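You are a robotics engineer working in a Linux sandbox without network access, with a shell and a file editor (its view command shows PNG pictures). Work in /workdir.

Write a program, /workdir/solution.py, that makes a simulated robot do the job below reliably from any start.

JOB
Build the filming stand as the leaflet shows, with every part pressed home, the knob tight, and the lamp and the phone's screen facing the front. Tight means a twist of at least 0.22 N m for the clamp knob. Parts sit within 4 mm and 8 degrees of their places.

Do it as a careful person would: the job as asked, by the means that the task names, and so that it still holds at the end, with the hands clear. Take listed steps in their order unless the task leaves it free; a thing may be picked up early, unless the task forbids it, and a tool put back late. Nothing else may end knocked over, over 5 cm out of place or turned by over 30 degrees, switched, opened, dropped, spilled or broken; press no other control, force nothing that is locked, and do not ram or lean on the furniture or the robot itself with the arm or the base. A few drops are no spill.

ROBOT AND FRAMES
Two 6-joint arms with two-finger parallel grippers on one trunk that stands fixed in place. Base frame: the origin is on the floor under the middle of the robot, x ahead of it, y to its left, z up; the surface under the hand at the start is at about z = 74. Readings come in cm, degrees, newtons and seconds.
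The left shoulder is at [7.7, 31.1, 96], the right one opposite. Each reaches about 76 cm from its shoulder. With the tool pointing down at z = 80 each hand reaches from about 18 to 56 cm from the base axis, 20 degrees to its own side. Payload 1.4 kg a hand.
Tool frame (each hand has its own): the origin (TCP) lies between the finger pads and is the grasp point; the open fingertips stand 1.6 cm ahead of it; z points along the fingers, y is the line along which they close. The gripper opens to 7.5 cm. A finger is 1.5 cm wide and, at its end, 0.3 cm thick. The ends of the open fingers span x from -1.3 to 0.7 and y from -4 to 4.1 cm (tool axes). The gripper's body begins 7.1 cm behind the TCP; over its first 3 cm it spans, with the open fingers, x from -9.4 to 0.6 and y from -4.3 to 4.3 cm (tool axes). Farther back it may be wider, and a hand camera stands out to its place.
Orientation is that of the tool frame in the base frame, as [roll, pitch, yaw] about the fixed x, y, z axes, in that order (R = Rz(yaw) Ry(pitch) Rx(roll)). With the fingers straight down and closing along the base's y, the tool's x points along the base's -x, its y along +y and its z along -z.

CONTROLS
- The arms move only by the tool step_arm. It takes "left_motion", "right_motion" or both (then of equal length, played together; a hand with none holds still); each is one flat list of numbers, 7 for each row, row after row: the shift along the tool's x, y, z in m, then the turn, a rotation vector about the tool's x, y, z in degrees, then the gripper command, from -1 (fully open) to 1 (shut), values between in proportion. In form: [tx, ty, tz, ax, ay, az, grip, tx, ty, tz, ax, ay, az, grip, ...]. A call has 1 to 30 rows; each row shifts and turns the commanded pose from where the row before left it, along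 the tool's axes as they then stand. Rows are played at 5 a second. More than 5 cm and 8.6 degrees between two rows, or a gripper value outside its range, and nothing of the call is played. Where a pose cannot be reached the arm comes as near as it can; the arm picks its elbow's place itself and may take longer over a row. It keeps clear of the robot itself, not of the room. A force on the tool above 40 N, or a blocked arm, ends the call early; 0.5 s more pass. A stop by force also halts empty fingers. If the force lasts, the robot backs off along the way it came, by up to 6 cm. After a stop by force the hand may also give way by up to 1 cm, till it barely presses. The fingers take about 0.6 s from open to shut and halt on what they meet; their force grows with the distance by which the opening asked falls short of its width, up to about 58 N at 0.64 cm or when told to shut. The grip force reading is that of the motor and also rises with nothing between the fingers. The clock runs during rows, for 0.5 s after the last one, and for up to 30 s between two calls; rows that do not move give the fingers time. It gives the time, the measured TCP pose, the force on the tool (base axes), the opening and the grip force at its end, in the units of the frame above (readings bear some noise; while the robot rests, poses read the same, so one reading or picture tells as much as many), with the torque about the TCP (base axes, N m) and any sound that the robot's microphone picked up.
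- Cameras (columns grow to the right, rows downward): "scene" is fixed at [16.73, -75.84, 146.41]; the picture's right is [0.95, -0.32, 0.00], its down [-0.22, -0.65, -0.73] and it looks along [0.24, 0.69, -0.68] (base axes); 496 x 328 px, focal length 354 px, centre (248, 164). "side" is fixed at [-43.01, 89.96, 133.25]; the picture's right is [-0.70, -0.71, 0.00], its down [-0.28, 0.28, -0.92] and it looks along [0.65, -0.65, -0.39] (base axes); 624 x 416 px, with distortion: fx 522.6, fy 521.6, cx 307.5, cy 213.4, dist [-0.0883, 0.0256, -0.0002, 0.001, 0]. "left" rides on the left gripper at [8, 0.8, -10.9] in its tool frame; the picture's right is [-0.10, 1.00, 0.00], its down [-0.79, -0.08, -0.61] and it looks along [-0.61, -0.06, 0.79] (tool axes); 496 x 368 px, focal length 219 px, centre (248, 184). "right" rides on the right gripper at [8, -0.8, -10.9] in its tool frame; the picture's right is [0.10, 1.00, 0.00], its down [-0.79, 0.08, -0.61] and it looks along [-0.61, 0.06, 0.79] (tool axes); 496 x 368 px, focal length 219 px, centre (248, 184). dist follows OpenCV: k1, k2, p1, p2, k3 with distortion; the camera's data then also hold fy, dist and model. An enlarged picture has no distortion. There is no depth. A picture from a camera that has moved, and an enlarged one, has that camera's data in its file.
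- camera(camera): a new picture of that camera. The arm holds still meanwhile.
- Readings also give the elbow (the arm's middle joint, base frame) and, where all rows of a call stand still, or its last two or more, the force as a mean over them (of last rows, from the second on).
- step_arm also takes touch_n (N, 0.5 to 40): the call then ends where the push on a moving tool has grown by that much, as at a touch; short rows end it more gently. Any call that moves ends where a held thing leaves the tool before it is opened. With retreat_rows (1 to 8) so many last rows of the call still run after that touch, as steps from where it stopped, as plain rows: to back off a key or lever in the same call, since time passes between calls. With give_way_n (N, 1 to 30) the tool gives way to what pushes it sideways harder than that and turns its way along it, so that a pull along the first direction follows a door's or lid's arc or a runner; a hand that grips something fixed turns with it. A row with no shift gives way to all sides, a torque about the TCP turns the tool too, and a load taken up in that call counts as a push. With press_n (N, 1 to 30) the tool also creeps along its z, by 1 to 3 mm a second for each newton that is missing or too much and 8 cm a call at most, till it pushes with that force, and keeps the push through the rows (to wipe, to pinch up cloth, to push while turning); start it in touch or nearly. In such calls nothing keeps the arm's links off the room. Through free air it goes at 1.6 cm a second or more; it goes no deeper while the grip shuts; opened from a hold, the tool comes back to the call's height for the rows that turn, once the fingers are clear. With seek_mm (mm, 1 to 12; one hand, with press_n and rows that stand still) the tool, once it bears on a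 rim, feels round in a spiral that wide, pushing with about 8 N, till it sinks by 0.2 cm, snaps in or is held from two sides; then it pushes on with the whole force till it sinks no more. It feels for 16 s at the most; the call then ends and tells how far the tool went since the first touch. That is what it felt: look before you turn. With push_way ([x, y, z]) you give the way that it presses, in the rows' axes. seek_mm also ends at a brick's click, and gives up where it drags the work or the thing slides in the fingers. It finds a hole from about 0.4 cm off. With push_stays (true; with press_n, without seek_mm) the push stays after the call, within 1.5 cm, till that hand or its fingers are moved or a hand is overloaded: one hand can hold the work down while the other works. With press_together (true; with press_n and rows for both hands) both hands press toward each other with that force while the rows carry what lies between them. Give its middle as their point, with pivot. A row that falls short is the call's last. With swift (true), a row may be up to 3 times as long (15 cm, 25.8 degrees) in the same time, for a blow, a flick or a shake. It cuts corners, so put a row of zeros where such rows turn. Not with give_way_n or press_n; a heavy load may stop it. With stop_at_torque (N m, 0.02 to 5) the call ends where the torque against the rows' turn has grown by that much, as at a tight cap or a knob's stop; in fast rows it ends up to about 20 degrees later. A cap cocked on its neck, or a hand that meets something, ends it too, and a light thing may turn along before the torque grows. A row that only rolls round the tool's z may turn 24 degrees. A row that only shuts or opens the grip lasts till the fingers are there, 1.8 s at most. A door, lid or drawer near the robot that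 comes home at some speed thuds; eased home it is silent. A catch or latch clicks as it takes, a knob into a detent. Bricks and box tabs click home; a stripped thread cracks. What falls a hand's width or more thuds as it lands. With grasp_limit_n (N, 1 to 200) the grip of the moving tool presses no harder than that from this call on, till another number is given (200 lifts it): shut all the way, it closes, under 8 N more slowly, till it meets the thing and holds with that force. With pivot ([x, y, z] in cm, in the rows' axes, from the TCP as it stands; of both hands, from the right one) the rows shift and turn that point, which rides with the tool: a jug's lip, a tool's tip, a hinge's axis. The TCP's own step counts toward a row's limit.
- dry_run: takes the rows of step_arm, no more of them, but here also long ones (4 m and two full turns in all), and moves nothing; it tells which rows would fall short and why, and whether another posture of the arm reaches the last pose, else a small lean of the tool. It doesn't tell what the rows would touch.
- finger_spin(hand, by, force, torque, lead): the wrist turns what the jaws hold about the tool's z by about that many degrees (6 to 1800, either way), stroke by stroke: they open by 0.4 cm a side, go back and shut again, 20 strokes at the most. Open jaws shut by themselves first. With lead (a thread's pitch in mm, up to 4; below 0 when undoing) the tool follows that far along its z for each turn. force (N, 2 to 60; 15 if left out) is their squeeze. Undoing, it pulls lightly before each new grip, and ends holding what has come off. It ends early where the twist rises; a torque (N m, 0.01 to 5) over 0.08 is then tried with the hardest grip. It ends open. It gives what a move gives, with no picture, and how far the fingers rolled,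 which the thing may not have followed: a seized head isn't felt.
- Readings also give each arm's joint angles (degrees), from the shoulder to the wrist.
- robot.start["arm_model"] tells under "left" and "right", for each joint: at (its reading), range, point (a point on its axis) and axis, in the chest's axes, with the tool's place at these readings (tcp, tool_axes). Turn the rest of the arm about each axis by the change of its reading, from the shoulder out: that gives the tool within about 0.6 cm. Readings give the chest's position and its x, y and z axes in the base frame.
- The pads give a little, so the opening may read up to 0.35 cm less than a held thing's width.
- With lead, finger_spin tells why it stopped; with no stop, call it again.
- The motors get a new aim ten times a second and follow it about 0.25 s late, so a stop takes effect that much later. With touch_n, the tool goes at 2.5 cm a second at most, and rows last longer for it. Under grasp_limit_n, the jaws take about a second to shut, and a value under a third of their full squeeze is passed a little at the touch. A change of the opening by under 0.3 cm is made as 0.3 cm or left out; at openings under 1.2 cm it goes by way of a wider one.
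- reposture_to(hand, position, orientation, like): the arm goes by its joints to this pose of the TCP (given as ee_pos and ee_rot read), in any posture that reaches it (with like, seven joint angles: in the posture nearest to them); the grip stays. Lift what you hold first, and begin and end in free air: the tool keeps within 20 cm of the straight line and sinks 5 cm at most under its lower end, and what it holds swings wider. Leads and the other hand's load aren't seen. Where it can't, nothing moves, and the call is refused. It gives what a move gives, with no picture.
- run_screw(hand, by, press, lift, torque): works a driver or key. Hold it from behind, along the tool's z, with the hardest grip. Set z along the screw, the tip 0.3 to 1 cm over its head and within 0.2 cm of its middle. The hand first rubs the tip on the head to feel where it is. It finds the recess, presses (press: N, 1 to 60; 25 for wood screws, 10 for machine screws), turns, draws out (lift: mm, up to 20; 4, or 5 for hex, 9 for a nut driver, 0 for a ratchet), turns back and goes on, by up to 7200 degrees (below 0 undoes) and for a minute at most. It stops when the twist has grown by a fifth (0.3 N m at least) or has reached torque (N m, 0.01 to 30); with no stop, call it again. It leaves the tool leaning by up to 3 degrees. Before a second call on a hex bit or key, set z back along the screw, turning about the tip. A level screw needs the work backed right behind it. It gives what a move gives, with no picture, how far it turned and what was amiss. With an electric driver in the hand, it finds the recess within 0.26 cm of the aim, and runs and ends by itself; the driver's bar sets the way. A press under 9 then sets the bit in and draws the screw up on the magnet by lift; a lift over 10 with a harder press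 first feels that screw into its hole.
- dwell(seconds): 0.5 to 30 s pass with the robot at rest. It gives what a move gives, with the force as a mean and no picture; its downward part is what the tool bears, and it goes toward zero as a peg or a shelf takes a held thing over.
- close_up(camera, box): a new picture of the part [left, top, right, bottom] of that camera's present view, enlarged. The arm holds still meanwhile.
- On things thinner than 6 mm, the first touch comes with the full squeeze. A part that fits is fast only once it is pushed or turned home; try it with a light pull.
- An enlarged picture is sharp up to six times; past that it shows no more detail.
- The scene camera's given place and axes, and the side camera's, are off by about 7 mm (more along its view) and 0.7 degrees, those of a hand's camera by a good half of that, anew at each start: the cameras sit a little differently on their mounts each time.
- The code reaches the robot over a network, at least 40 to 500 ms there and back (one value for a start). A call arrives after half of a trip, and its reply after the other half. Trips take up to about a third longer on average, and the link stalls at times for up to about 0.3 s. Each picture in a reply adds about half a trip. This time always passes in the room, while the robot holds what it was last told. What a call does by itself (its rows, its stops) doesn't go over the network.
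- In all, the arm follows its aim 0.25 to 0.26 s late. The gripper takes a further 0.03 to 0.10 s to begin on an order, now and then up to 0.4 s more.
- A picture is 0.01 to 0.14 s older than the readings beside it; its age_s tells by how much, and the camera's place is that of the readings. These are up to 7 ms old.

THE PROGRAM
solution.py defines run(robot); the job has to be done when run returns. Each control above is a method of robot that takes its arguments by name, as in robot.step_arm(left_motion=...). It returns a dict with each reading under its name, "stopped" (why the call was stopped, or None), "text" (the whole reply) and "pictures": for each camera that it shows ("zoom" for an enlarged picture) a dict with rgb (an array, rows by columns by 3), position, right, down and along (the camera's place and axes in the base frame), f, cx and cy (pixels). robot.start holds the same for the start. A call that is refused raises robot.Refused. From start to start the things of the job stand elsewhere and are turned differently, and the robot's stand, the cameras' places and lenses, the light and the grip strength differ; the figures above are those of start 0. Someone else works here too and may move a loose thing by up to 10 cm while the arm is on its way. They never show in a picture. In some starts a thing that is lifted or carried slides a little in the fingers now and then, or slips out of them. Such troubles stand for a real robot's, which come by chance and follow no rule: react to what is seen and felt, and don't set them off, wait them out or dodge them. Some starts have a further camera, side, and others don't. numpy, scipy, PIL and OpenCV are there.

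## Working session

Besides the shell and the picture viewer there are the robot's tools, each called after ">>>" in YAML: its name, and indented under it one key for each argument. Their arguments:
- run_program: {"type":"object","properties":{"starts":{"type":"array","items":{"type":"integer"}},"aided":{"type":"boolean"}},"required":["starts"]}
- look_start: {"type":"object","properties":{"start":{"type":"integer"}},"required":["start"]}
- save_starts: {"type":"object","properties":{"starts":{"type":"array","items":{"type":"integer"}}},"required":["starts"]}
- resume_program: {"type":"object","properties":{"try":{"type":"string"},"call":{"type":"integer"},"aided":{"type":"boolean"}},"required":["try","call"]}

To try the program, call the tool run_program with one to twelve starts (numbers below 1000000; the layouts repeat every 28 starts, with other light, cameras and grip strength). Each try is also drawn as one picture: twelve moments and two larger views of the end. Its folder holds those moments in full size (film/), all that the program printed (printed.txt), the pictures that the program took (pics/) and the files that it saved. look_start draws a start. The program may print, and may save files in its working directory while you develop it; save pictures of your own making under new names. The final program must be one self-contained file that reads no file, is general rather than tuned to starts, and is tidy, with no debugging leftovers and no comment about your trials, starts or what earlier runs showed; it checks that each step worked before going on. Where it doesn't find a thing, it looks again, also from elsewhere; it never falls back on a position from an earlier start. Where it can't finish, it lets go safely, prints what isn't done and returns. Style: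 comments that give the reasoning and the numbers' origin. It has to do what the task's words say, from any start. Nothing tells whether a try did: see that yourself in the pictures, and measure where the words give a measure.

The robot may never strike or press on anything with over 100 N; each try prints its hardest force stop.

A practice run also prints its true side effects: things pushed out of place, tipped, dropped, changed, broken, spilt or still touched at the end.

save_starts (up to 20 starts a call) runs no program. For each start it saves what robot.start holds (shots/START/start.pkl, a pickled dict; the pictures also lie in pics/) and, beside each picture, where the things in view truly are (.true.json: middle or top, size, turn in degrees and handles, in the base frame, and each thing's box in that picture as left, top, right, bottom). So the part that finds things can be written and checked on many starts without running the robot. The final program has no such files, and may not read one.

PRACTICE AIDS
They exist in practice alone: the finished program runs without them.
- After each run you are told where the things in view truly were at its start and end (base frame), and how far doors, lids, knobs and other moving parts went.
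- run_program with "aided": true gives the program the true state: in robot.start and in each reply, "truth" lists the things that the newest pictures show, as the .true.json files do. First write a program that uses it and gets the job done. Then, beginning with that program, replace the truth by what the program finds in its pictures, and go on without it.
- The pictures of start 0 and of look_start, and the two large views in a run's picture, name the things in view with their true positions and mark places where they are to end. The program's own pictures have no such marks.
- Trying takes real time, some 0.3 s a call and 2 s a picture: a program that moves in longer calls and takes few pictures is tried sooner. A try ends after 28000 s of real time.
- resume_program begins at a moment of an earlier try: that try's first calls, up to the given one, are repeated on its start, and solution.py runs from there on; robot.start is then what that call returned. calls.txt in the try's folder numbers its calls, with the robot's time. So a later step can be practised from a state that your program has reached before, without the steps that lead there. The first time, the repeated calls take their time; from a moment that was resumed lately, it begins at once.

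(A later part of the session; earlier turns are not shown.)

```bash
cd /workdir; sed -n 306,360p src/k_job.py; cat src/g_bench.py
```

```text
        """Bring the load's lower end into its mate.

        The parts have no chamfers and about 1 mm of play, and the cameras are as far out. The wrist is too soft
        to slide a part about on a rim, so it is tapped down, each time where the mouth now most likely is.
        """
        arm, goal = plan.arm, plan.goal
        if self.look_at_stand(arm, jump=NUDGE) < 0.25:
            self.base.checked = False
            raise Trouble("the stand is not where it was")
        self.hover(plan, goal.rise - goal.depth, 0.15)
        # Of an offset at a slot, only the part across it counts.
        drift, tight = np.zeros(2), np.outer(goal.T[:2, 1], goal.T[:2, 1]) if goal.finish == "slot" else np.eye(2)
        for doubt, taps in ((0.09, 4), (0.09, 6), (0.15, 8), (0.22, 8)):
            # The holding hand's camera is a poor judge of the phone and of the foam.
            self.line_up(plan, taps > 4 or goal.finish == "slot" or arm.load.kind.soft)
            mouths = doubt * RANDOM.normal(size=(600, 2)) @ tight
            odds, near = np.ones(600), np.exp(-((mouths[:, None] - mouths) ** 2).sum(2) / (2 * 0.06 ** 2))
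            for _ in range(taps):
                start, end = self.tap(plan, mouths[(near @ odds).argmax()] - drift / 2) @ tight
                if plan.offset[2] < goal.depth - min(0.42, goal.depth / 2):
                    return
                # The load creeps sideways as it comes down and bears on the rim, and has tried all that way.
                drift += 0.6 * (end - start - drift)
                for spot in np.linspace(start, end, 4):
                    odds *= 1 - 0.5 * np.exp(-((mouths - spot) ** 2).sum(1) / (2 * 0.06 ** 2))
        raise Trouble(f"the {arm.load.name} does not go in")

    def sink(self, plan):
        """Slide the load down in short strokes, each aimed at the mate's axis anew. If it sticks, press a little."""
        stuck, lowest = 0, plan.offset[2]
        while stuck < 4 and lowest > plan.short + 0.25:
            plan.arm.line(plan.tool_at(max(plan.short - 0.1, lowest - 2)), 0.2, force=-2 * stuck * Z)
            stuck, lowest = stuck + 1 if plan.offset[2] > lowest - 0.15 else 0, min(lowest, plan.offset[2])

    def slot_in(self, plan):
        """Put a long part into a slot that is barely longer: one corner first, on to the slot's end, and then level.

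        Leaning by 7 degrees, its other corner stays 1.8 cm higher, and the slot's walls guide it down. It is led
        0.7 cm past the end, so that the soft wrist keeps it there with a newton or two.
        """
        arm, goal, half = plan.arm, plan.goal, plan.arm.load.kind.shape.high[0]
        leaning = max((Drop(0, arm, goal, shift(-way) @ about(way * half * X, turn(Y, 7 * way)), tip=way * half * X)
                       for way in (1, -1)), key=lambda option: leeway(arm.joints(option.tool_at(goal.rise))))
        self.enter(leaning)
        onward, half_in = plan.T[:3, :3] @ unit(leaning.tip), leaning.tool_at(goal.depth / 2)
        at_end = shift(*1.7 * onward) @ half_in
        arm.follow(arm.joints(np.array([half_in, *slide(at_end, shift(*0.7 * onward) @ plan.tool_at(0.3), 4)])), 0.1)
        self.sink(plan)
        self.look_across(plan)
        if plan.offset[2] > 0.45:
            raise Trouble(f"the {arm.load.name} does not lie in its slot")

    def push(self, arm):
        """Push straight down, ever harder, up to 32 N: catches take 25 at most. A snap is followed through by 4 N more."""
        force, catches = 2, self.robot.open_catches
from f_arm import *

# --------------------------------------------------------------------------------------
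# The workplace as a whole: looking at things, and finding a free way among them.
# --------------------------------------------------------------------------------------
SLIP = spread(0.5, 0.05, 0.5, 2, 9, 2)            # how a thing may slide between the pads, in the tool's axes
NUDGE = spread(0.8, 0.8, 0, 0, 0, 8)              # how a thing may be pushed about on the table
SEATED = spread(0.04, 0.04, 0.04, 0.6, 0.6, 1.5)  # the play of a part in its seat
SEEN = 0.35                                       # the share of a thing's edges that a picture has to bear out
ATTITUDES = np.array([turn(Y, -outward) @ turn(X, sideways) @ turn(Z, yaw) @ turn(Y, 180) for outward in range(-30, 71, 10)
                      for sideways in range(-60, 61, 20) for yaw in range(-120, 121, 30)])


class Bench:
    def __init__(self, robot):
        self.robot, self.room, self.things = robot, Room(), []
        self.belief, self.reserved, self.unseen, self.greys = self.room.belief, [], [], {}
        self.arms = {side: Arm(robot, side, self.room) for side in SIDES}
        self.arms["left"].twin, self.arms["right"].twin = self.arms["right"], self.arms["left"]
        self.lenses = robot.start["pictures"]
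        self.eyes = {name: self.arms[name].eye if name in SIDES else
                     Frame(self.room, camera_pose(picture), spread(0.6, 0.6, 0.6, 0.6, 0.6, 0.6))
                     for name, picture in self.lenses.items()}

    @property
    def board(self):
        return next(t for t in self.things if t.kind is WORK_BOARD)

    def all(self, kind):
        return [t for t in self.things if t.kind is kind]

    def standing(self):
        return [t for t in self.things if not isinstance(t.parent, Arm)]

    def on_table(self, points):
        """Roughly: the table goes on for 20 cm round the board, but for 4 cm only at the robot's side."""
        if not self.all(WORK_BOARD):
            return (np.abs(points[..., :2] - (48, 0)) < (34, 68)).all(-1)
        return (np.abs(apply(inv(self.board.T), points)[..., :2] - (0, 5)) < (62, 30)).all(-1)

    def lay(self, thing):
        """A thing lies loose from now on. What lies on the board goes along if the board is pushed."""
        on_board = (np.abs(apply(inv(self.board.T), thing.middle)[:2]) < (42, 17.5)).all()
        thing.hand_to(self.board if on_board else self.room)

    def loose(self, thing):
        return thing.parent in (self.room, self.board)

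    def rides_on(self, thing, other):
        return isinstance(thing, Thing) and (thing.parent is other or self.rides_on(thing.parent, other))

    # ---- looking

    def view(self, name, picture):
        """Wrap a picture with its camera and with what the robot hides in it."""
        arm = self.arms.get(name)
        if arm:
            arm.moved_to(camera_pose(picture) @ inv(arm.mount))
        covers = [(hand_outline(round(a.width, 1), a is not arm), inv(self.eyes[name].T) @ a.T) for a in self.arms.values()]
        covers.append((TRUNK, inv(self.eyes[name].T)))
        balls = [ball for a in self.arms.values() if a is not arm
                 for ball in zip(arm_balls(a.frames(a.q))[:LINK_BALLS], BALL_RADII)]
        view = View(picture, self.eyes[name].T, covers, balls)
        view.eye, view.name = self.eyes[name], name
        return view

    def picture(self, name, points=None, margin=1.0):
        """A new picture, enlarged round some points with a margin in cm."""
        lens = View(self.lenses[name], self.eyes[name].T)
        if points is None:
            half, middle = lens.size / 2, lens.size / 2
        else:
            pixels = np.clip(lens.project(points), 0, lens.size)
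            near = max(np.linalg.norm(points - lens.camera[:3, 3], axis=1).min(), 5)
            half = np.ptp(pixels, axis=0) / 2 + margin * lens.f / near
            # An enlarged picture is sharp up to six times.
            half = lens.size / 2 * np.clip((half / (lens.size / 2)).max(), 1 / 6, 1)
            middle = np.clip((pixels.min(0) + pixels.max(0)) / 2, half, lens.size - half)
        corners = [int(round(v)) for v in (*(middle - half), *(middle + half))]
        return self.view(name, self.robot.call("close_up", camera=name, box=corners)["pictures"]["zoom"])

    def keep(self, view):
        """Pin a view's camera to the room, so that the view stays of use after the arm has moved on."""
        view.eye = Frame(view.eye, np.eye(4), np.zeros((6, 6)))
        view.eye.hand_to(self.room)
        return view

    def hiders(self, *but):
        return [(t.kind.body, t.T) for t in self.things if t not in but and t.kind is not WORK_BOARD]

    def observe(self, view, thing, jump=None, riders=(), least=SEEN):
        """Fit a thing in a view and, if enough of its edges are there, believe it. Returns the fit.

        jump: the covariance of a slip or a push that the thing may or may not have had.
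        riders: things that are fitted as one with it; together they are harder to mistake.
        """
        T, view.camera = thing.T, view.eye.T
        H = thing.jacobian(T[:3, 3]) - view.eye.jacobian(T[:3, 3])
        others = [(t.shape, t.T) for t in self.things if t not in (thing, *riders) and t.kind is not WORK_BOARD]
        # However sharp the picture, the shapes and the lens are true to 0.15 mm across, 0.4 % in range.
        sight = thing.middle - view.camera[:3, 3]
        floor, play = spread(0.015, 0.015, 0.015, 0.15, 0.15, 0.15), 4 * SEATED * bool(riders)
        floor[:3, :3] += 0.004 ** 2 * np.outer(sight, sight)
        if self.edge_on(view, thing):
            floor, jump = floor + in_axes(T, spread(0.6, 0, 0.6, 0, 5, 0)), None
        if thing.kind.soft and isinstance(thing.parent, Arm) and view.eye is thing.parent.eye:
            floor[:3, :3] += 0.02 ** 2 * np.outer(sight, sight)
            self.see_squash(view, thing, others)
        prior, items = self.belief.covariance(H) + floor + play, [(t.shape, inv(T) @ t.T) for t in (thing, *riders)]
        result = fit([view], items, T, prior, others)
        if jump is not None:
            wider = prior + in_axes(thing.parent.T, jump)
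            afar = max((fit([view], items, T, wider, others, start, wide=start is None) for start in (result.T, None, None)),
                       key=lambda option: option.support)
            change = between(T, afar.T)
            surprise = change @ inv(prior - play + afar.cov) @ change
            better = afar.support > result.support + (-0.02 if surprise > 25 else 0.07)
            # A few edge points can be fitted almost anywhere.
            if better and afar.support >= least and afar.count > 35:
                thing.loosen(jump)
                result, prior = afar, wider
        if result.support >= least:
            # No picture tells how a round thing is turned about its axis.
            self.believe(H, T, prior, result, floor + play + in_axes(T, spread(0, 0, 0, 0, 0, 90)) * (thing.kind.turns > 4))
        return result

    def edge_on(self, view, thing):
        """Seen from within its own plane, the phone shows little of where in that plane it is."""
        return thing.kind is PHONE and abs(unit(thing.middle - view.eye.T[:3, 3]) @ thing.T[:3, 1]) < 0.25

    def see_squash(self, view, thing, others):
        """Foam flattens evenly between the pads, to 1.7 mm more than the opening reads, but may also keep round."""
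        across, whole = thing.local[1, :3], thing.kind.shape
        flattening = 1 - (thing.parent.width + 0.17) / np.ptp(whole.corners[:, 0])
        flat = Shape(moved(whole.solids, pose(np.eye(3) - flattening * np.outer(across, across))), 0.08)
        cov = spread(0.2, 0.2, 0.2, 3, 3, 3)
        thing.squashed = max((flat, whole), key=lambda shape: fit([view], [(shape, np.eye(4))], thing.T, cov, others).support)

    def believe(self, H, T, prior, result, floor):
        self.belief.update(H, result.information, (result.information + inv(prior)) @ between(T, result.T), floor)

    def rests_like(self, thing, T):
        """A thing has come to rest with the height and the lean of this pose."""
        goal = nudge(thing.T, np.r_[0, 0, T[2, 3] - thing.T[2, 3], rotvec(swing(thing.T[:3, :3] @ T[2, :3], Z)[:3, :3])])
        information = inv(spread(1e3, 1e3, 0.02, 0.1, 0.1, 1e4))
        self.belief.update(thing.jacobian(thing.T[:3, 3]), information, information @ between(thing.T, goal), 0)

    def calibrate_eye(self, arm):
        """Find where the hand's camera truly sits, from the fingers in its picture."""
        fingers = Shape(finger(1, arm.width) + finger(-1, arm.width))
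        view = self.picture(arm.side, apply(arm.T, fingers.corners[fingers.corners[:, 2] > -2]), 1.5)
        view.covers = []
        T = arm.T
        H = arm.jacobian(T[:3, 3]) - arm.eye.jacobian(T[:3, 3])
        floor = spread(0.03, 0.02, 0.05, 0.3, 0.3, 0.3)
        prior = self.belief.covariance(H) + floor
        result = fit([view], [(fingers, np.eye(4))], T, prior)
        if result.support > 0.4:
            self.believe(H, T, prior, result, floor)
        return result

    # ---- clearance

    def obstacles(self, *but):
        return [(t.kind.body, t.T) for t in self.standing() if t not in but] + self.unseen

    def gaps(self, points, radii, obstacles, table=True):
        """For each row of balls: the least distance to the table and the obstacles, up to 4 cm."""
        gap = np.minimum((points[..., 2] - radii - TABLE).min(-1), 4.0) if table else np.full(len(points), 4.0)
        low, high = points.min(-2), points.max(-2)
        for shape, T in obstacles:
            corners = apply(T, shape.corners)
            lower, upper = corners.min(0) - 4 - radii.max(), corners.max(0) + 4 + radii.max()
            rows = np.flatnonzero(((high > lower) & (low < upper)).all(-1))
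            row, ball = np.nonzero(((points[rows] > lower) & (points[rows] < upper)).all(-1))
            if len(row):
                np.minimum.at(gap, rows[row], shape.distance(apply(inv(T), points[rows[row], ball])) - radii[ball])
        return gap

    def hand_gaps(self, tools, opening, obstacles):
        return self.gaps(apply(tools, hand_points(opening)), HAND[:, 3], obstacles + [(KEEP_OFF, np.eye(4))])

    def thing_gaps(self, kind, poses, obstacles):
        return self.gaps(apply(poses, kind.probes), np.zeros(len(kind.probes)), obstacles)

    def arm_gaps(self, arm, frames, obstacles, other=True):
        """The links against the things and the trunk, the hand against its upper arm, and all against the other arm."""
        balls = arm_balls(frames)
        gap = np.minimum(self.gaps(balls[:, :LINK_BALLS], BALL_RADII[:LINK_BALLS], obstacles),
                         (TRUNK.distance(balls[:, 6:LINK_BALLS]) - BALL_RADII[6:LINK_BALLS]).min(-1) + 1)
        gap = np.minimum(gap, ball_gaps(balls, balls)[:, :UPPER_BALLS, LINK_BALLS:].min((1, 2)) + 1)
        if other:
            gap = np.minimum(gap, ball_gaps(balls, arm_balls(arm.twin.frames(arm.twin.q))).min((1, 2)) - 1)
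        return gap

    def clearance(self, arm, Q, other=True):
        frames = arm.frames(Q)
        obstacles = self.obstacles() + [(t.kind.body, t.T) for t in self.things if other and t.parent is arm.twin]
        gap = np.minimum(self.arm_gaps(arm, frames, obstacles, other),
                         self.hand_gaps(frames[:, 6], max(arm.width, arm.opening), obstacles))
        if arm.load:
            gap = np.minimum(gap, self.thing_gaps(arm.load.kind, frames[:, 6] @ arm.load.local, obstacles))
        return gap

    # ---- going places

    def route(self, arm, goal):
        """Joint waypoints to the goal that keep 2 cm clear, or near the ends as clear as these are."""
        ends = np.array([arm.q, goal])
        tools, end_gaps = arm.frames(ends)[:, 6], self.clearance(arm, ends)

        def lifted(end, height):
            return np.clip(arm.joints(shift(z=max(0, height - tools[end, 2, 3])) @ tools[end]), LOW + 1, HIGH - 1)

        def candidates():
            yield []
            for rise in (3, 6, 9, 13, 17, 22):
                height = tools[:, 2, 3].min() + rise
                yield [lifted(0, height), lifted(1, height)]
            for rise in (2, 5, 9):
                height = tools[:, 2, 3].max() + rise
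                yield [lifted(0, height), lifted(1, height)]
            for attempt in range(120):
                up = [lifted(end, tools[end, 2, 3] + RANDOM.uniform(0, 14)) for end in (0, 1)]
                via = (up[0] + up[1]) / 2 + (RANDOM.normal(size=6) * (8, 8, 10, 15, 10, 25) - (0, 8, 5, 0, 0, 0)) * (0.4 + attempt / 70)
                yield [up[0], np.clip(via, LOW + 1, HIGH - 1), up[1]]

        best = -np.inf, None
        for vias in candidates():
            way = np.array([arm.q, *vias, goal])
            marks = np.r_[0, np.cumsum(np.abs(np.diff(way, axis=0)) @ (0.7, 0.6, 0.6, 0.4, 0.3, 0.15) + 1e-6)]
            stops = np.linspace(0, marks[-1], 3 + int(marks[-1] / 2))
            Q = np.array([np.interp(stops, marks, joint) for joint in way.T]).T
            needed = np.minimum(2.0, np.minimum(end_gaps[0] + 0.08 * stops, end_gaps[1] + 0.08 * stops[::-1]) - 0.25)
            spare = (self.clearance(arm, Q) - needed).min()
            if spare >= 0:
                return Q[1:]
            best = max(best, (spare, Q[1:]), key=lambda option: option[0])
        if best[0] < -1.0:
            raise NoWay(f"no free way for the {arm.side} arm")
        return best[1]

    def go(self, arm, T, speed=1.0):
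        goal = arm.joints(T)
        if leeway(goal) < -1:
            raise Trouble(f"out of the {arm.side} arm's reach")
        if not arm.follow(self.route(arm, goal), speed):
            raise Trouble(f"the {arm.side} arm was stopped on its way")

    def park(self, arm):
        """Out to the arm's own side and a little back, where it is in the way of neither the other arm nor the cameras."""
        T = shift(*foot(arm.side)) @ turn(Z, 105 * SIDES[arm.side]) @ shift(19, 0, 4) @ turn(Y, 180)
        if apart(arm.T, T)[0] > 4:
            self.go(arm, T)

    def stretch(self, arm):
        """Straight ahead of the arm's foot, high over the table."""
        self.go(arm, shift(*foot(arm.side)) @ shift(26, 0, 4) @ turn(Y, 180))

    def viewpoints(self, point, distance, avoid, busy=None):
        """Arms and tool poses from which a hand's camera has a clear sight of a point, the best first."""
        options, hiders = [], self.hiders() + [(TRUNK, np.eye(4))]
        for arm in [busy.twin] if busy else self.arms.values():
            # The fingers fill the lower half of the picture, so the point goes into the upper half.
            sight = apply(arm.eye.local, distance * unit(Z - 0.38 * Y))
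            tools = shift(*point) @ turn(Z, heading(point - foot(arm.side))) @ ATTITUDES @ shift(*-sight)
            Q, rays = arm.joints(tools, True), unit(apply(tools, arm.eye.local[None, :3, 3])[:, 0] - point)
            cost = 10 * (1 - rays[:, 2]) + 5 / np.maximum(leeway(Q), 1) + np.abs(Q - arm.q).max(1) / 100
            for eye in avoid:
                cost += 6 * np.clip((rays @ unit(eye - point) - 0.85) / 0.15, 0, 1)
            good = np.flatnonzero(leeway(Q) > 3)
            options += [(cost[i], arm, tools[i], rays[i]) for i in good[self.clearance(arm, Q[good], bool(busy)) > 2]]
        if busy:
            hiders.append((hand_outline(round(busy.width, 1), True), busy.T))
        for _, arm, T, ray in sorted(options, key=lambda option: option[0]):
            line = point + np.outer(np.arange(5, distance - 5), ray)
            if self.gaps(line[None], np.zeros(len(line)), hiders)[0] > 0.7:
                yield arm, T

    def go_look(self, point, distance, avoid=(), busy=None):
        """Bring a hand's camera over a point, this near if it can, and unlike the eyes to avoid. A busy arm stays."""
        for further in (0, 6, 12, 18):
            for arm, T in itertools.islice(self.viewpoints(point, distance + further, avoid, busy), 0, 9, 8):
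                if not busy:
                    self.park(arm.twin)
                try:
                    self.go(arm, T)
                    return arm
                except NoWay:
                    continue
        raise Trouble("no place to look from")
```

```bash
cd /workdir; cat src/h_plan.py
```

```text
from g_bench import *

# --------------------------------------------------------------------------------------
# Choosing how to take a thing up, and how to get it from there into a grasp that suits its
# goal: directly, by passing it to the other hand, or by putting it down somewhere handier.
# Costs are plain numbers: about 1 for an easy move, infinite if blocked or out of reach.
# --------------------------------------------------------------------------------------
BACK, STAND_OFF = 3.5, 9.0  # a hand comes in and leaves along its fingers from this far: at the table, at the other hand
REGRASP, PASS, PUT = 2.5, 1.5, 5.0
SKEWS = np.array([40, 10, 46, 0.9, 0.9])  # how far a pinch may be off square, in degrees and cm; pads hold to some 45 degrees


class Holds:
    """Tool poses in a thing's frame, each with the width that it grips and a cost."""

    def __init__(self, poses, widths, costs):
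        self.poses, self.widths, self.costs = np.array(poses), np.array(widths), np.array(costs, float)

    def __getitem__(self, index):
        return Holds(self.poses[index], self.widths[index], self.costs[index])

    def __len__(self):
        return len(self.poses)

    def costing(self, costs):
        return Holds(self.poses, self.widths, costs)

    def varied(self, count, kind):
        """Indices of the cheapest few that are unlike each other."""
        order, chosen = np.argsort(self.costs)[:np.isfinite(self.costs).sum()], []
        marks = apply(self.poses, np.array([(0, 0, 0), (0, 0, -4), (3, 0, 0)]))
        while len(order) and len(chosen) < count:
            chosen.append(order[0])
            twins = apply(kind.symmetries, marks[order[0]])
            order = order[np.linalg.norm(marks[order, None] - twins, axis=-1).max(2).min(1) > 0.9]
        return np.array(chosen, int)


@functools.lru_cache(None)
def all_holds(kind):
    """The holds at which only the pads touch a thing."""
    found = []
    for (middle, axis, width, cost), way, angle in itertools.product(kind.grips, (1, -1), range(0, 360, 5)):
        G = shift(*middle) @ swing(Y, way * axis) @ turn(Y, angle) @ shift(z=-PAD)
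        points = apply(G @ np.array([shift(z=z) for z in (0.2, -1, -2.5)]), hand_points(width + 0.3))
        if (kind.body.distance(points) - HAND[:, 3]).min() > 0:
            found.append((G, width, cost))
    return Holds(*zip(*found))


def skewed(squares, skews):
    """Tool poses turned about the middle of their pads and shifted in the pads' plane."""
    motions = np.tile(np.eye(4), (len(skews), 1, 1))
    motions[:, :3, :3], motions[:, (0, 2), 3] = rotations(np.radians(skews[:, :3])), skews[:, 3:] + (0, PAD)
    return squares @ motions @ shift(z=-PAD)


def pinches(kind, poses):
    """These poses centred on what lies between the pads, and the slope at which that falls away from the fingertips."""
    x, y, z = np.moveaxis(apply(inv(poses), kind.skin), -1, 0)
    low, high, inner_low, inner_high = (sign * np.where((np.abs(x) < 0.6) & (z < tip), sign * y, -9).max(1)
                                        for tip in (1.35, 0.85) for sign in (-1, 1))
    centred = poses.copy()
    centred[:, :3, 3] += poses[:, :3, 1] * ((low + high) / 2)[:, None]
    slope = np.where((high - low > 0.8) & (high - low < 6.6), np.maximum(inner_low - low, high - inner_high) / 0.5, 9)
    return Holds(centred, np.clip(high - low + 0.1, 0, WIDEST), np.zeros(len(poses))), slope


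class Goal:
    """A pose in a parent frame, reached from above.

    The thing enters its parent depth above the pose, after passing over a stud of some height.
    It may be let go up to short above the pose. finish: "press", "turn", or "slide" for
    what slides home by its own weight. "slot" is for a long thing that goes in corner first.
    """

    def __init__(self, parent, local, depth=0.0, finish=None, short=0.0, stud=0.0):
        self.parent, self.local, self.depth, self.finish = parent, local, depth, finish
        self.short, self.rise = short, depth + stud + 1.2

    @property
    def T(self):
        return self.parent.T @ self.local


class Pick:
    """An arm, its tool's pose in the thing's frame, the width there and the opening to come in with."""

    def __init__(self, cost, arm, grasp, width, opening, ease=0.0, skewed=False):
        self.cost, self.arm, self.grasp, self.width, self.opening = cost, arm, grasp, width, opening
        self.ease, self.skewed = ease, skewed


class Drop:
    """Where an arm's load is to go: a goal, the thing's turn there, how far short it is let go, and its point that leads."""

    def __init__(self, cost, arm, goal, symmetry=np.eye(4), short=0.0, tip=np.zeros(3)):
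        self.cost, self.arm, self.goal, self.symmetry, self.short, self.tip = cost, arm, goal, symmetry, short, tip

    @property
    def T(self):
        return self.goal.T @ self.symmetry

    @property
    def mouth(self):
        return apply(self.T, self.tip) + self.goal.depth * Z

    @property
    def offset(self):
        """From where the leading point is to end, to where it is."""
        return apply(self.arm.load.T, self.tip) - apply(self.T, self.tip)

    def tool_at(self, height):
        """The tool's pose at which its load is this far above its end."""
        return shift(z=height) @ self.T @ inv(self.arm.load.local)


def slant(tools):
    return np.degrees(np.arccos(np.clip(-tools[..., 2, 2], -1, 1)))


def wrist_lever(tools):
    """How far to the side of the TCP the wrist stands."""
    return np.linalg.norm(tools[..., :2, 0] * TOOL[0] + tools[..., :2, 2] * TOOL[1], axis=-1)


def strain(arm, tools, rise=0.0, back=BACK, easy_slant=40):
    """The cost of working at each tool pose: more near the joints' limits, and more aslant."""
    room = leeway(arm.joints(tools, True))
    good = (room > 1) & (slant(tools) < 105)
    for T in (tools[good] @ shift(z=-back), shift(z=rise) @ tools[good]):
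        room[good] = np.minimum(room[good], leeway(arm.joints(T, True)))
    return np.where(good & (room > 1), 5 / np.maximum(room, 1) + (slant(tools) / easy_slant) ** 2, np.inf)


def finite(costs):
    return np.flatnonzero(np.isfinite(costs))


class Planner:
    def __init__(self, bench):
        self.bench, self.arms, self.tried = bench, list(bench.arms.values()), []

    # ---- the cost of one move, for many tool poses at once

    def crowding(self, stations, obstacles):
        """The cost of the hand's nearness to things over some stations (tool poses, openings)."""
        gap = np.full(len(stations[0][0]), 4.0)
        for tools, openings in stations:
            left = np.flatnonzero(gap > 0.05)
            gap[left] = np.minimum(gap[left], self.bench.hand_gaps(tools[left], openings[left], obstacles))
        return np.where(gap > 0.05, 0.25 / (np.abs(gap) + 0.1), np.inf)

    def reach(self, arm, tools, rise, obstacles):
        costs = strain(arm, tools, rise)
        left = finite(costs)
        costs[left[self.bench.arm_gaps(arm, arm.frames(arm.joints(tools[left], True)), obstacles, False) < 1]] = np.inf
        return costs

    def picking(self, arm, tools, widths, obstacles):
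        """The costs of taking a thing up, and the openings to come in with."""
        costs, openings = self.reach(arm, tools, 2.5, obstacles), widths.copy()
        left = finite(costs)
        tools, widths, spares = tools[left], widths[left], np.array([1.2, 0.7, 0.35])
        options = [0.4 / spare + self.crowding([(tools @ shift(z=-back), np.minimum(widths + 2 * spare, WIDEST))
                                                for back in (0, 1.5, BACK)], obstacles) for spare in spares]
        costs[left] += np.min(options, 0) + np.where(np.isfinite(self.crowding([(tools, widths)], obstacles)), 0, np.inf)
        openings[left] = np.minimum(widths + 2 * spares[np.argmin(options, 0)], WIDEST)
        tools, left = tools[np.isfinite(costs[left])], finite(costs)
        costs[left] += self.hemmed_in(tools, obstacles)
        # From over the robot's own beam, the hand's camera does not see what is taken.
        costs[left] += 6 * TRUNK.hides(tools[:, :3, 3] + 3 * Z, (tools @ arm.mount)[:, :3, 3] + 3 * Z)
        return costs, openings

    def hemmed_in(self, tools, obstacles):
        """The cost of the palm's and the camera's nearness to things, at a pose and on the way up from it.

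        They are far from what is being looked at, so they are less surely placed than the fingers.
        """
        palm, things = HAND[HAND[:, 4] == 0], [(shape, T) for shape, T in obstacles if shape is not WORK_BOARD.body]
        stations = [shift(z=up) @ tools @ shift(z=-back) for up, back in ((0, 0), (0, BACK), (3, 0), (3, BACK), (6, BACK), (10, 0))]
        gap = np.min([self.bench.gaps(apply(T, palm[:, :3]), palm[:, 3], things, False) for T in stations], 0)
        return np.where(gap > 0.05, 8 * np.maximum(1 - gap / 1.3, 0), np.inf)

    def repeating(self, arm, tools):
        """The cost of being like grasps that have been tried before: what has failed once will likely fail again."""
        marks = np.array([(0, 0, 0), (0, 0, -8), (8, 0, -8)])
        return 5 * sum(np.linalg.norm(apply(tools, marks) - apply(T, marks), axis=-1).max(1) < 4 for other, T in self.tried if other is arm)

    def placing(self, arm, tools, widths, goal, obstacles):
        """The costs of bringing a thing down, and how far short of its place it must be let go."""
        costs = self.reach(arm, tools, goal.rise, obstacles)
        left, extra, shorts = finite(costs), np.full(len(tools), np.inf), np.zeros(len(tools))
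        for short in np.linspace(0, goal.short, 1 + math.ceil(goal.short)):
            ends = shift(z=short) @ tools[left]
            stations = [(ends @ shift(z=-back), widths[left] + 0.9) for back in (0, 1.5, BACK)]
            stations += [(shift(z=z) @ ends, widths[left]) for z in np.linspace(0, goal.rise - short, 2 + int(goal.rise / 2.5))]
            extra[left], shorts[left] = short + self.crowding(stations, obstacles), short
            left = left[np.isinf(extra[left])]
        return costs + extra, shorts

    def fitting(self, arm, kind, holds, goal, obstacles):
        """For each hold: the cost of fitting the part with it, the best of its turns, and how far short."""
        tools = (goal.T @ kind.symmetries[:, None] @ holds.poses).reshape(-1, 4, 4)
        costs = strain(arm, tools, goal.rise) + (slant(tools) / 40) ** 2
        # When there are many holds to judge, every fifth of a round thing's turns is enough.
        rank = costs.reshape(kind.turns, -1).argsort(0).argsort(0).ravel()
        left = finite(np.where(rank % (5 if kind.turns > 4 and len(holds) > 30 else 1) == 0, costs, np.inf))
        costs, shorts = np.full((2, len(tools)), np.inf)
        costs[left], shorts[left] = self.placing(arm, tools[left], np.tile(holds.widths, kind.turns)[left], goal, obstacles)
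        # With the elbow near its stretch, a slip of some degrees in the hand would put the goal out of reach.
        costs[left] += (np.maximum(60 - arm.joints(shift(z=goal.rise) @ tools[left], True)[:, 2], 0) / 15) ** 2
        costs += (slant(tools) / 40) ** 2 + REGRASP * ((wrist_lever(tools) > 7) & (goal.finish == "press"))
        costs, shorts = costs.reshape(kind.turns, -1), shorts.reshape(kind.turns, -1)
        # The hand's camera should have the mouth well within its picture, which is 40 degrees to either side.
        sight = np.degrees(np.arccos(unit(inv(holds.poses @ arm.mount)[:, :3, 3])[:, 2]))
        askew = np.abs(holds.poses[:, :3, 1] @ np.array([axis for _, axis, _, _ in kind.grips]).T).max(1) < 0.985
        best, rows = costs.argmin(0), np.arange(len(holds))
        return costs[best, rows] + 3 * np.clip((sight - 25) / 10, 0, 1) + 12 * askew, kind.symmetries[best], shorts[best, rows]

    # ---- from hand to hand

    def clashing(self, gives, takes):
        """For each pair of holds: the cost of the two hands' nearness as one comes in and the other leaves."""
        gap = np.full((len(gives), len(takes)), 4.0)
        gap[gives.poses[:, :3, 2] @ takes.poses[:, :3, 2].T > 0.6] = 0
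        for still, moving, table in ((gives, takes, gap), (takes, gives, gap.T)):
            for row, T, width in zip(table, still.poses, still.widths):
                for back in (0, 2, 5):
                    left = np.flatnonzero(row > 0.35)
                    points = apply(inv(T) @ moving.poses[left] @ shift(z=-back), hand_points(np.minimum(moving.widths[left] + 1.6, WIDEST)))
                    other = [(hand_outline(round(width, 1), True), np.eye(4))]
                    row[left] = np.minimum(row[left], self.bench.gaps(points, HAND[:, 3], other, False))
        return np.where(gap > 0.35, 0.6 / np.maximum(gap, 0.35), np.inf)

    def passing(self, giver, kind, gives, takes, count):
        """Poses of a thing between the arms, and the costs of passing it there, by pose, giver's hold and taker's hold."""
        poses = np.tile(np.eye(4), (count, 1, 1))
        turns = unit(RANDOM.normal(size=(count, 4)))
        poses[:, :3, :3] = rotations(unit(turns[:, :3]) * 2 * np.arccos(turns[:, 3:]))
        middles = RANDOM.uniform((27, -24, 84), (48, 6, 102), (count, 3))
        poses[:, :3, 3] = middles - poses[:, :3, :3] @ kind.shape.middle
        a, b = (strain(arm, poses[:, None] @ holds.poses, 0, STAND_OFF, 90)
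                for arm, holds in ((giver, gives), (giver.twin, takes)))
        a += (middles[:, 2:] - 84) / 30
        keep = np.isfinite(a.min(1) + b.min(1))
        return poses[keep], a[keep, :, None] + b[keep, None] + self.clashing(gives, takes) + takes.costs + PASS

    def takes(self, arm, kind, goal, obstacles, gives=()):
        """The holds in which an arm can fit a part best, in all of the part's turns if these are few.

        gives: the other hand's hold, if it is known; they have to leave room for it.
        """
        holds, turns = all_holds(kind), kind.symmetries[::1 + kind.turns // 12]
        if kind.turns > 4:
            holds = holds[np.abs(holds.poses[:, 1, 1]) > 0.999]
        holds = holds.costing(holds.costs + self.fitting(arm, kind, holds, goal, obstacles)[0])
        holds = holds[finite(holds.costs)]
        if len(gives) and len(holds):
            holds = holds[finite(np.min([self.clashing(gives, Holds(S @ holds.poses, holds.widths, holds.costs))[0] for S in turns], 0))]
        holds = holds[holds.varied(10, kind)]
        return Holds((turns[:, None] @ holds.poses).reshape(-1, 4, 4), np.tile(holds.widths, len(turns)), np.tile(holds.costs, len(turns)))

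    def values(self, arm, kind, holds, goal, obstacles):
        """What it costs from each hold on to get the part fitted, by this hand or by the other."""
        values = holds.costs + self.fitting(arm, kind, holds, goal, obstacles)[0]
        if values.min(initial=np.inf) > holds.costs.min(initial=np.inf) + PASS + 4:
            some, takes = holds.varied(20, kind), self.takes(arm.twin, kind, goal, obstacles)
            if len(some) and len(takes):
                costs = self.passing(arm, kind, holds[some], takes, 900)[1].min((0, 2), initial=np.inf)
< truncated lines 271-308 >
... 0):
            poses = skewed(plain.poses[which], skews)
            lowest = apply(thing.T @ poses, PALM[0].corners)[..., 2].min(1)
            keep = finite(np.where(lowest > TABLE, strain(arm, thing.T @ poses, 2.5), np.inf))[:1500 if step < 0.25 else 4000]
            holds, slope = pinches(kind, poses[keep])
            keep, holds, slope = keep[slope < 1.7], holds[slope < 1.7], slope[slope < 1.7]
            tools, openings = thing.T @ holds.poses, np.minimum(holds.widths + 1.0, WIDEST)
            own = (kind.body.distance(apply(holds.poses, hand_points(holds.widths + 0.5))) - HAND[:, 3]).min(1, initial=9)
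            gap = np.min([self.bench.hand_gaps(tools @ shift(z=-back), openings, obstacles) for back in (0, BACK)], 0)
            holds.costs = 4 + np.abs(skews[keep, :3]) @ (0.12, 0, 0.06) + 6 * (slope / steepest) ** 2
            faults = np.maximum(0.3 - gap, 0) + np.maximum(-own, 0)
            best = keep[np.argsort(holds.costs + strain(arm, tools, 2.5) + 20 * faults)[:150]]
            if not step or not len(best):
                return holds[(own > 0) & (slope < steepest)]
            children = np.repeat(best, 20)
            which, skews = which[np.r_[best, children]], skews[np.r_[best, children]]
            skews[len(best):] = np.clip(skews[len(best):] + step * SKEWS * RANDOM.normal(size=(len(children), 5)), -SKEWS, SKEWS)

    def pick(self, thing, goal=None):
        """The best way to take a thing up, with an eye to its goal; None if there is no way."""
        kind, options, obstacles = thing.kind, [], self.bench.obstacles(thing)
        for askew, arm in itertools.product((False, True), self.arms):
            if askew and any(option.ease < 7 and not option.skewed for option in options):
                break
            holds = self.skewed_holds(arm, thing, obstacles) if askew else all_holds(kind)
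            eases, openings = self.picking(arm, thing.T @ holds.poses, holds.widths, obstacles)
            eases += self.repeating(arm, thing.T @ holds.poses)
            left = finite(eases)
            left = left[np.argsort((eases + holds.costs)[left])[:150 if askew else None]]
            costs = (eases + holds.costs)[left]
            if goal and len(left):
                values = self.values(arm, kind, holds[left].costing(costs), goal, obstacles)
                costs = np.minimum(values, costs + PUT + 8) if kind.steady else values
            options += [Pick(cost, arm, holds.poses[i], holds.widths[i], openings[i], eases[i], askew)
                        for cost, i in zip(costs, left) if cost < np.inf]
        return min(options, key=lambda option: option.cost, default=None)

    def direct(self, arm, goal):
        """Fitting the load as it is held now."""
        held = Holds([inv(arm.load.local)], [arm.width + 0.2], [0])
        (cost,), (symmetry,), (short,) = self.fitting(arm, arm.load.kind, held, goal, self.bench.obstacles())
        # Held by less than a centimetre of its edge, the phone swings at a touch.
        shallow = arm.load.kind is PHONE and apply(held.poses[0], PAD * Z)[2] > PHONE.shape.high[2] - 1
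        return Drop(cost + 12 * shallow, arm, goal, symmetry, short)

    def spots(self, kind, rests, obstacles):
        """Poses on the board or just off its ends in which a thing can be put down, and costs: more where it is cramped."""
        board, count = self.bench.board.T, 5000
        poses = np.tile(board, (count, 1, 1))
        poses[:, :3, :3] = rotations(np.outer(RANDOM.uniform(0, 2 * math.pi, count), Z))
        poses[:, :3, 3] = apply(board, RANDOM.uniform((-54, -17.5, 0), (54, 17.5, 0), (count, 3)))
        poses = poses @ np.array(rests)[RANDOM.integers(len(rests), size=count)]
        x, y, _ = np.abs(apply(inv(board) @ poses, kind.body.corners)).T
        poses[:, 2, 3] += (BOARD - TABLE) * (x.max(0) < 42)
        poses = poses[((x.max(0) < 42) | (x.min(0) > 42.5)) & (x.max(0) < 55) & (y.max(0) < 17.5)]
        standing = [(shape, T) for shape, T in obstacles if shape is not WORK_BOARD.body] + self.bench.reserved
        probes = kind.probes[:60]
        gaps = self.bench.gaps(apply(poses, probes), np.zeros(len(probes)), standing, False)
        return poses[gaps > 1.2], 3 / gaps[gaps > 1.2] - 0.75

    def putting(self, arm, goal=None):
        """Where to put the load down so that it can be taken up again, if there is a goal toward that."""
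        bench, kind, obstacles = self.bench, arm.load.kind, self.bench.obstacles()
        grasp, spot = inv(arm.load.local), Goal(bench.room, np.eye(4), short=0.6)
        if not kind.steady:
            return None
        poses, costs = self.spots(kind, kind.steady, obstacles)

        def turns(poses):
            """Of the thing's symmetries, that which has the hand most upright."""
            return kind.symmetries[(poses[:, 2, :3] @ (kind.symmetries @ grasp)[:, :3, 2].T).argmin(1)]

        costs += strain(arm, poses @ turns(poses) @ grasp, spot.rise) + np.linalg.norm(poses[:, :3, 3] - arm.T[:3, 3], axis=1) / 60
        order = np.argsort(costs)[:min(900, np.isfinite(costs).sum())]
        poses, costs, later = poses[order], costs[order], []
        for taker in self.arms:
            for rest in kind.steady:
                holds = all_holds(kind)
                tools = shift(60, 0, TABLE) @ rest @ holds.poses
                holds = holds.costing(holds.costs + self.crowding([(tools, np.minimum(holds.widths + 1.1, WIDEST))], []))
                holds = holds[finite(np.where(slant(tools) < 35, holds.costs, np.inf))]
                holds = holds.costing(self.values(taker, kind, holds, goal, obstacles) if goal and len(holds) else holds.costs)
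                holds = holds[holds.varied(8, kind)]
                alike = poses[:, 2, :3] @ rest[2, :3] > 0.99
                later += [(taker, S @ G, width, cost + np.where(alike, strain(taker, poses @ S @ G, 2.5), np.inf), cost)
                          for G, width, cost in zip(holds.poses, holds.widths, holds.costs) for S in kind.symmetries[::1 + kind.turns // 6]]
        if not later or not len(poses):
            return None
        hopes = np.array([hope for _, _, _, hope, _ in later])
        order = np.argsort(costs + hopes.min(0))[:250]
        poses, costs, hopes = poses[order], costs[order], hopes[:, order]
        placing, shorts = self.placing(arm, poses @ turns(poses) @ grasp, np.full(len(poses), arm.width + 0.2), spot, obstacles)
        costs += placing + 4 * shorts
        onward, ranks = np.full(len(poses), np.inf), hopes.argsort(0).argsort(0)
        for (taker, G, width, hope, cost), hope, rank in zip(later, hopes, ranks):
            left = finite(np.where(rank < 4, costs + hope, np.inf))
            picks = self.picking(taker, poses[left] @ G, np.full(len(left), width), obstacles + bench.reserved)[0]
            onward[left] = np.minimum(onward[left], picks + cost)
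        best = (costs + onward).argmin()
        if np.isfinite(costs[best] + onward[best]):
            return Drop(onward[best] + PUT, arm, Goal(bench.room, poses[best]), turns(poses)[best], shorts[best])

    def lowering(self, arm):
        """For a load that cannot be put down steadily: the pose on the table from which it has least far to tip."""
        kind, obstacles, spot = arm.load.kind, self.bench.obstacles(), Goal(self.bench.room, np.eye(4), short=0.6)
        poses, costs = self.spots(kind, [kind.resting(down) for down in RANDOM.normal(size=(300, 3))], obstacles)
        placing, shorts = self.placing(arm, poses @ inv(arm.load.local), np.full(len(poses), arm.width + 0.2), spot, obstacles)
        costs += placing + 3 * apply(poses, kind.shape.middle[None])[:, 0, 2]
        if np.isfinite(costs).any():
            return Drop(costs.min(), arm, Goal(self.bench.room, poses[costs.argmin()]), short=shorts[costs.argmin()])

    def pressing(self, thing):
        """The grasp on a seated part that bends the soft wrist least under a push."""
        holds, options = all_holds(thing.kind), []
        for arm in self.arms:
            costs, openings = self.picking(arm, thing.T @ holds.poses, holds.widths, self.bench.obstacles(thing))
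            costs += wrist_lever(thing.T @ holds.poses) / 1.5 + np.linalg.norm(apply(holds.poses, PAD * Z[None])[:, 0, :2], axis=1)
            options += [Pick(costs[i], arm, holds.poses[i], holds.widths[i], openings[i]) for i in finite(costs)]
        if not options:
            raise Trouble(f"no way to press the {thing.name} home")
        return min(options, key=lambda option: option.cost)

    def stroke(self, knob):
        """The arm that can turn the knob furthest in one go, and its tool's poses round the knob, clockwise."""
        options = []
        for arm, lean in itertools.product(self.arms, (0, 10, -10, 20, -20)):
            circle = np.array([turn(Z, -angle) for angle in range(0, 720, 6)]) @ shift(z=1.3) @ turn(Y, 180 + lean) @ shift(z=-PAD)
            ends = np.flatnonzero(np.r_[True, strain(arm, knob.T @ circle, 1.0) > 1.5, True])
            k = np.diff(ends).argmax()
            options.append((np.diff(ends)[k] - abs(lean), arm, circle[ends[k]:ends[k + 1] - 1]))
        _, arm, poses = max(options, key=lambda option: option[0])
        if len(poses) < 6:
            raise Trouble("no hand can turn the knob")
        return arm, poses

    # ---- the base

    def base_path(self, base):
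        """A way to slide the base to a good site, past the blocks and past as many parts as may be.

        There it faces the robot, within 40 cm of the left arm's foot, which can then turn the knob with
        an upright hand. Returns the base's poses, or None if it is well enough where it is, and the
        parts that have to be moved out of its way.
        """
        bench, count = self.bench, 3000
        start = np.r_[apply(base.T, (*SOCKET, 0))[:2], heading(base.T[:, 0])]
        sites = RANDOM.uniform((33, 7, -96), (47, 24, -84), (count, 3))
        sites[0] = start[0], start[1], (start[2] + 270) % 360 - 270
        far = np.linalg.norm(sites[:, :2] - foot("left")[:2], axis=1)
        cost = ((sites[:, 0] - 38) / 5) ** 2 + ((sites[:, 1] - 13) / 4) ** 2 + ((sites[:, 2] + 90) / 5) ** 2 + 3 * np.maximum(far - 39, 0)
        sites[:, 2] += 360 * np.round((start[2] - sites[:, 2] + RANDOM.uniform(-25, 25, count)) / 360)
        vias = start + (sites - start) * RANDOM.random((count, 3)) + RANDOM.normal(size=(count, 3)) * (4, 4, 0)
        vias[0], cost[0] = start, cost[0] - 1.5
        cost += (np.linalg.norm((vias - start)[:, :2], axis=1) + np.linalg.norm((sites - vias)[:, :2], axis=1)) / 15
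        states = np.concatenate([np.linspace(start + 0 * vias, vias, 13), np.linspace(vias, sites, 13)[1:]]).swapaxes(0, 1)
        paths = np.tile(np.eye(4), (count * 25, 1, 1))
        paths[:, :3, :3] = rotations(np.outer(np.radians(states[..., 2]), Z))
        paths[:, :3, 3] = np.c_[states[..., :2].reshape(-1, 2), np.full(len(paths), BOARD)]
        paths = paths.reshape(count, 25, 4, 4) @ shift(*-np.array(SOCKET))
        # It may hang over the board's edge by 2 cm at the site and 4 cm on its way.
        overhang = (np.abs(apply(inv(bench.board.T) @ paths, BASE.body.corners[:8:2])[..., :2]) - (42, 17.5)).max((2, 3))
        cost += 20 * np.maximum(overhang[:, -1] - 2, 0) + 20 * np.maximum(overhang.max(1) - max(4, overhang[0, 0]), 0)
        best = np.argsort(cost)[:400]
        paths, cost, swept = paths[best], cost[best], {}
        for thing in bench.things:
            if thing.kind not in (BASE, WORK_BOARD):
                gaps = (np.abs(apply(inv(paths) @ thing.T, thing.kind.probes[:70])[..., :2]) - (10, 7)).max(-1).min(-1)
                lack = np.maximum(np.clip(gaps[:, 0] - 0.2, 0.1, 1.2) - gaps.min(1), np.where(best == 0, 0.8, 2) - gaps[:, -1])
                if thing.kind.steady and thing.kind.grips:
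                    swept[thing] = lack > 0
                    cost += 1.2 * swept[thing]
                else:
                    cost += 20 * np.maximum(lack, 0)
        k = cost.argmin()
        return paths[k] if best[k] else None, [thing for thing in swept if swept[thing][k]]

    def dragging(self, base, path):
        """The grasp that takes the base furthest along a path at the least strain, and that part of the path."""
        holds, obstacles, options = all_holds(BASE), self.bench.obstacles(base), []
        # The pads creep up the socket meanwhile, so they take a new hold after 18 cm or 90 degrees.
        path = path[np.cumsum([max(np.divide(apart(A, B), (18, 90))) for A, B in zip([path[0], *path], path)]) < 1]
        for arm in self.arms:
            costs, openings = self.picking(arm, base.T @ holds.poses, holds.widths, obstacles)
            costs += self.repeating(arm, base.T @ holds.poses) / 2
            left = finite(costs)
            for i, strains in zip(left, strain(arm, path[:, None] @ holds.poses[left], 1.0).T):
                far = int(np.argmax(np.r_[strains, np.inf] > 4))
                cost = costs[i] + np.max(strains[:far], initial=0) + 3 * (far < len(path)) + 8 * (1 - far / len(path))
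                options.append((Pick(cost, arm, holds.poses[i], holds.widths[i], openings[i]), far))
        for pick, far in sorted(options, key=lambda option: option[0].cost):
            if far > 1 and self.bench.hand_gaps(path[:far] @ pick.grasp, pick.width + 1.2, obstacles).min() > 0.5:
                return pick, path[:far]
        raise Trouble("no grasp to slide the base with")


def leaflet(base, placed):
    """The leaflet's steps in their order: each part's kind and its goal. placed: the parts already on."""
    yield REMOTE, Goal(base, shift(*FRAME, 1.2), 0.6, "slide", 0.5)
    yield COLUMN, Goal(base, shift(*SOCKET, 1.2), 2.2, "press")
    column = placed[COLUMN]
    for k, (kind, direction) in enumerate(((SHORT_ARM, 180), (LONG_ARM, 0), (MEDIUM_ARM, -90))):
        # The column has a collar up to 2.6 cm, a shaft up to 13.8 and a stud of 1.8; sleeves are 1.8 cm high, hubs 2.
        z, squared = 2.6 + 3.8 * k, nearest(column, base.T)
        yield SLEEVE, Goal(column, squared @ shift(z=z), 13.8 - z, "slide", max(0, 9 - z), 1.8)
        yield kind, Goal(column, squared @ shift(z=z + 1.8) @ turn(Z, direction), 12.0 - z, "slide", max(0, 7 - z), 1.8)
    yield KNOB, Goal(column, shift(z=14.0), 1.6, "turn")
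    for kind, arm, length in ((CRADLE, MEDIUM_ARM, 8.0), (LAMP, LONG_ARM, 11.5), (MICROPHONE, SHORT_ARM, 7.5)):
        facing = 90 * round(heading((inv(placed[arm].T) @ base.T)[:, 0]) / 90)
        yield kind, Goal(placed[arm], shift(length, 0, 0.6) @ turn(Z, facing), 1.4, "press")
    yield PHONE, Goal(placed[CRADLE], nearest(placed[CRADLE], base.T) @ shift(z=1.75), 1.65, "slot")
    yield WINDSCREEN, Goal(placed[MICROPHONE], shift(z=3.28), 2.82, "press")


def nearest(thing, T):
    """The symmetry of a thing that turns it most like a pose."""
    return min(thing.kind.symmetries, key=lambda S: apart(thing.T @ S, T)[1])
```

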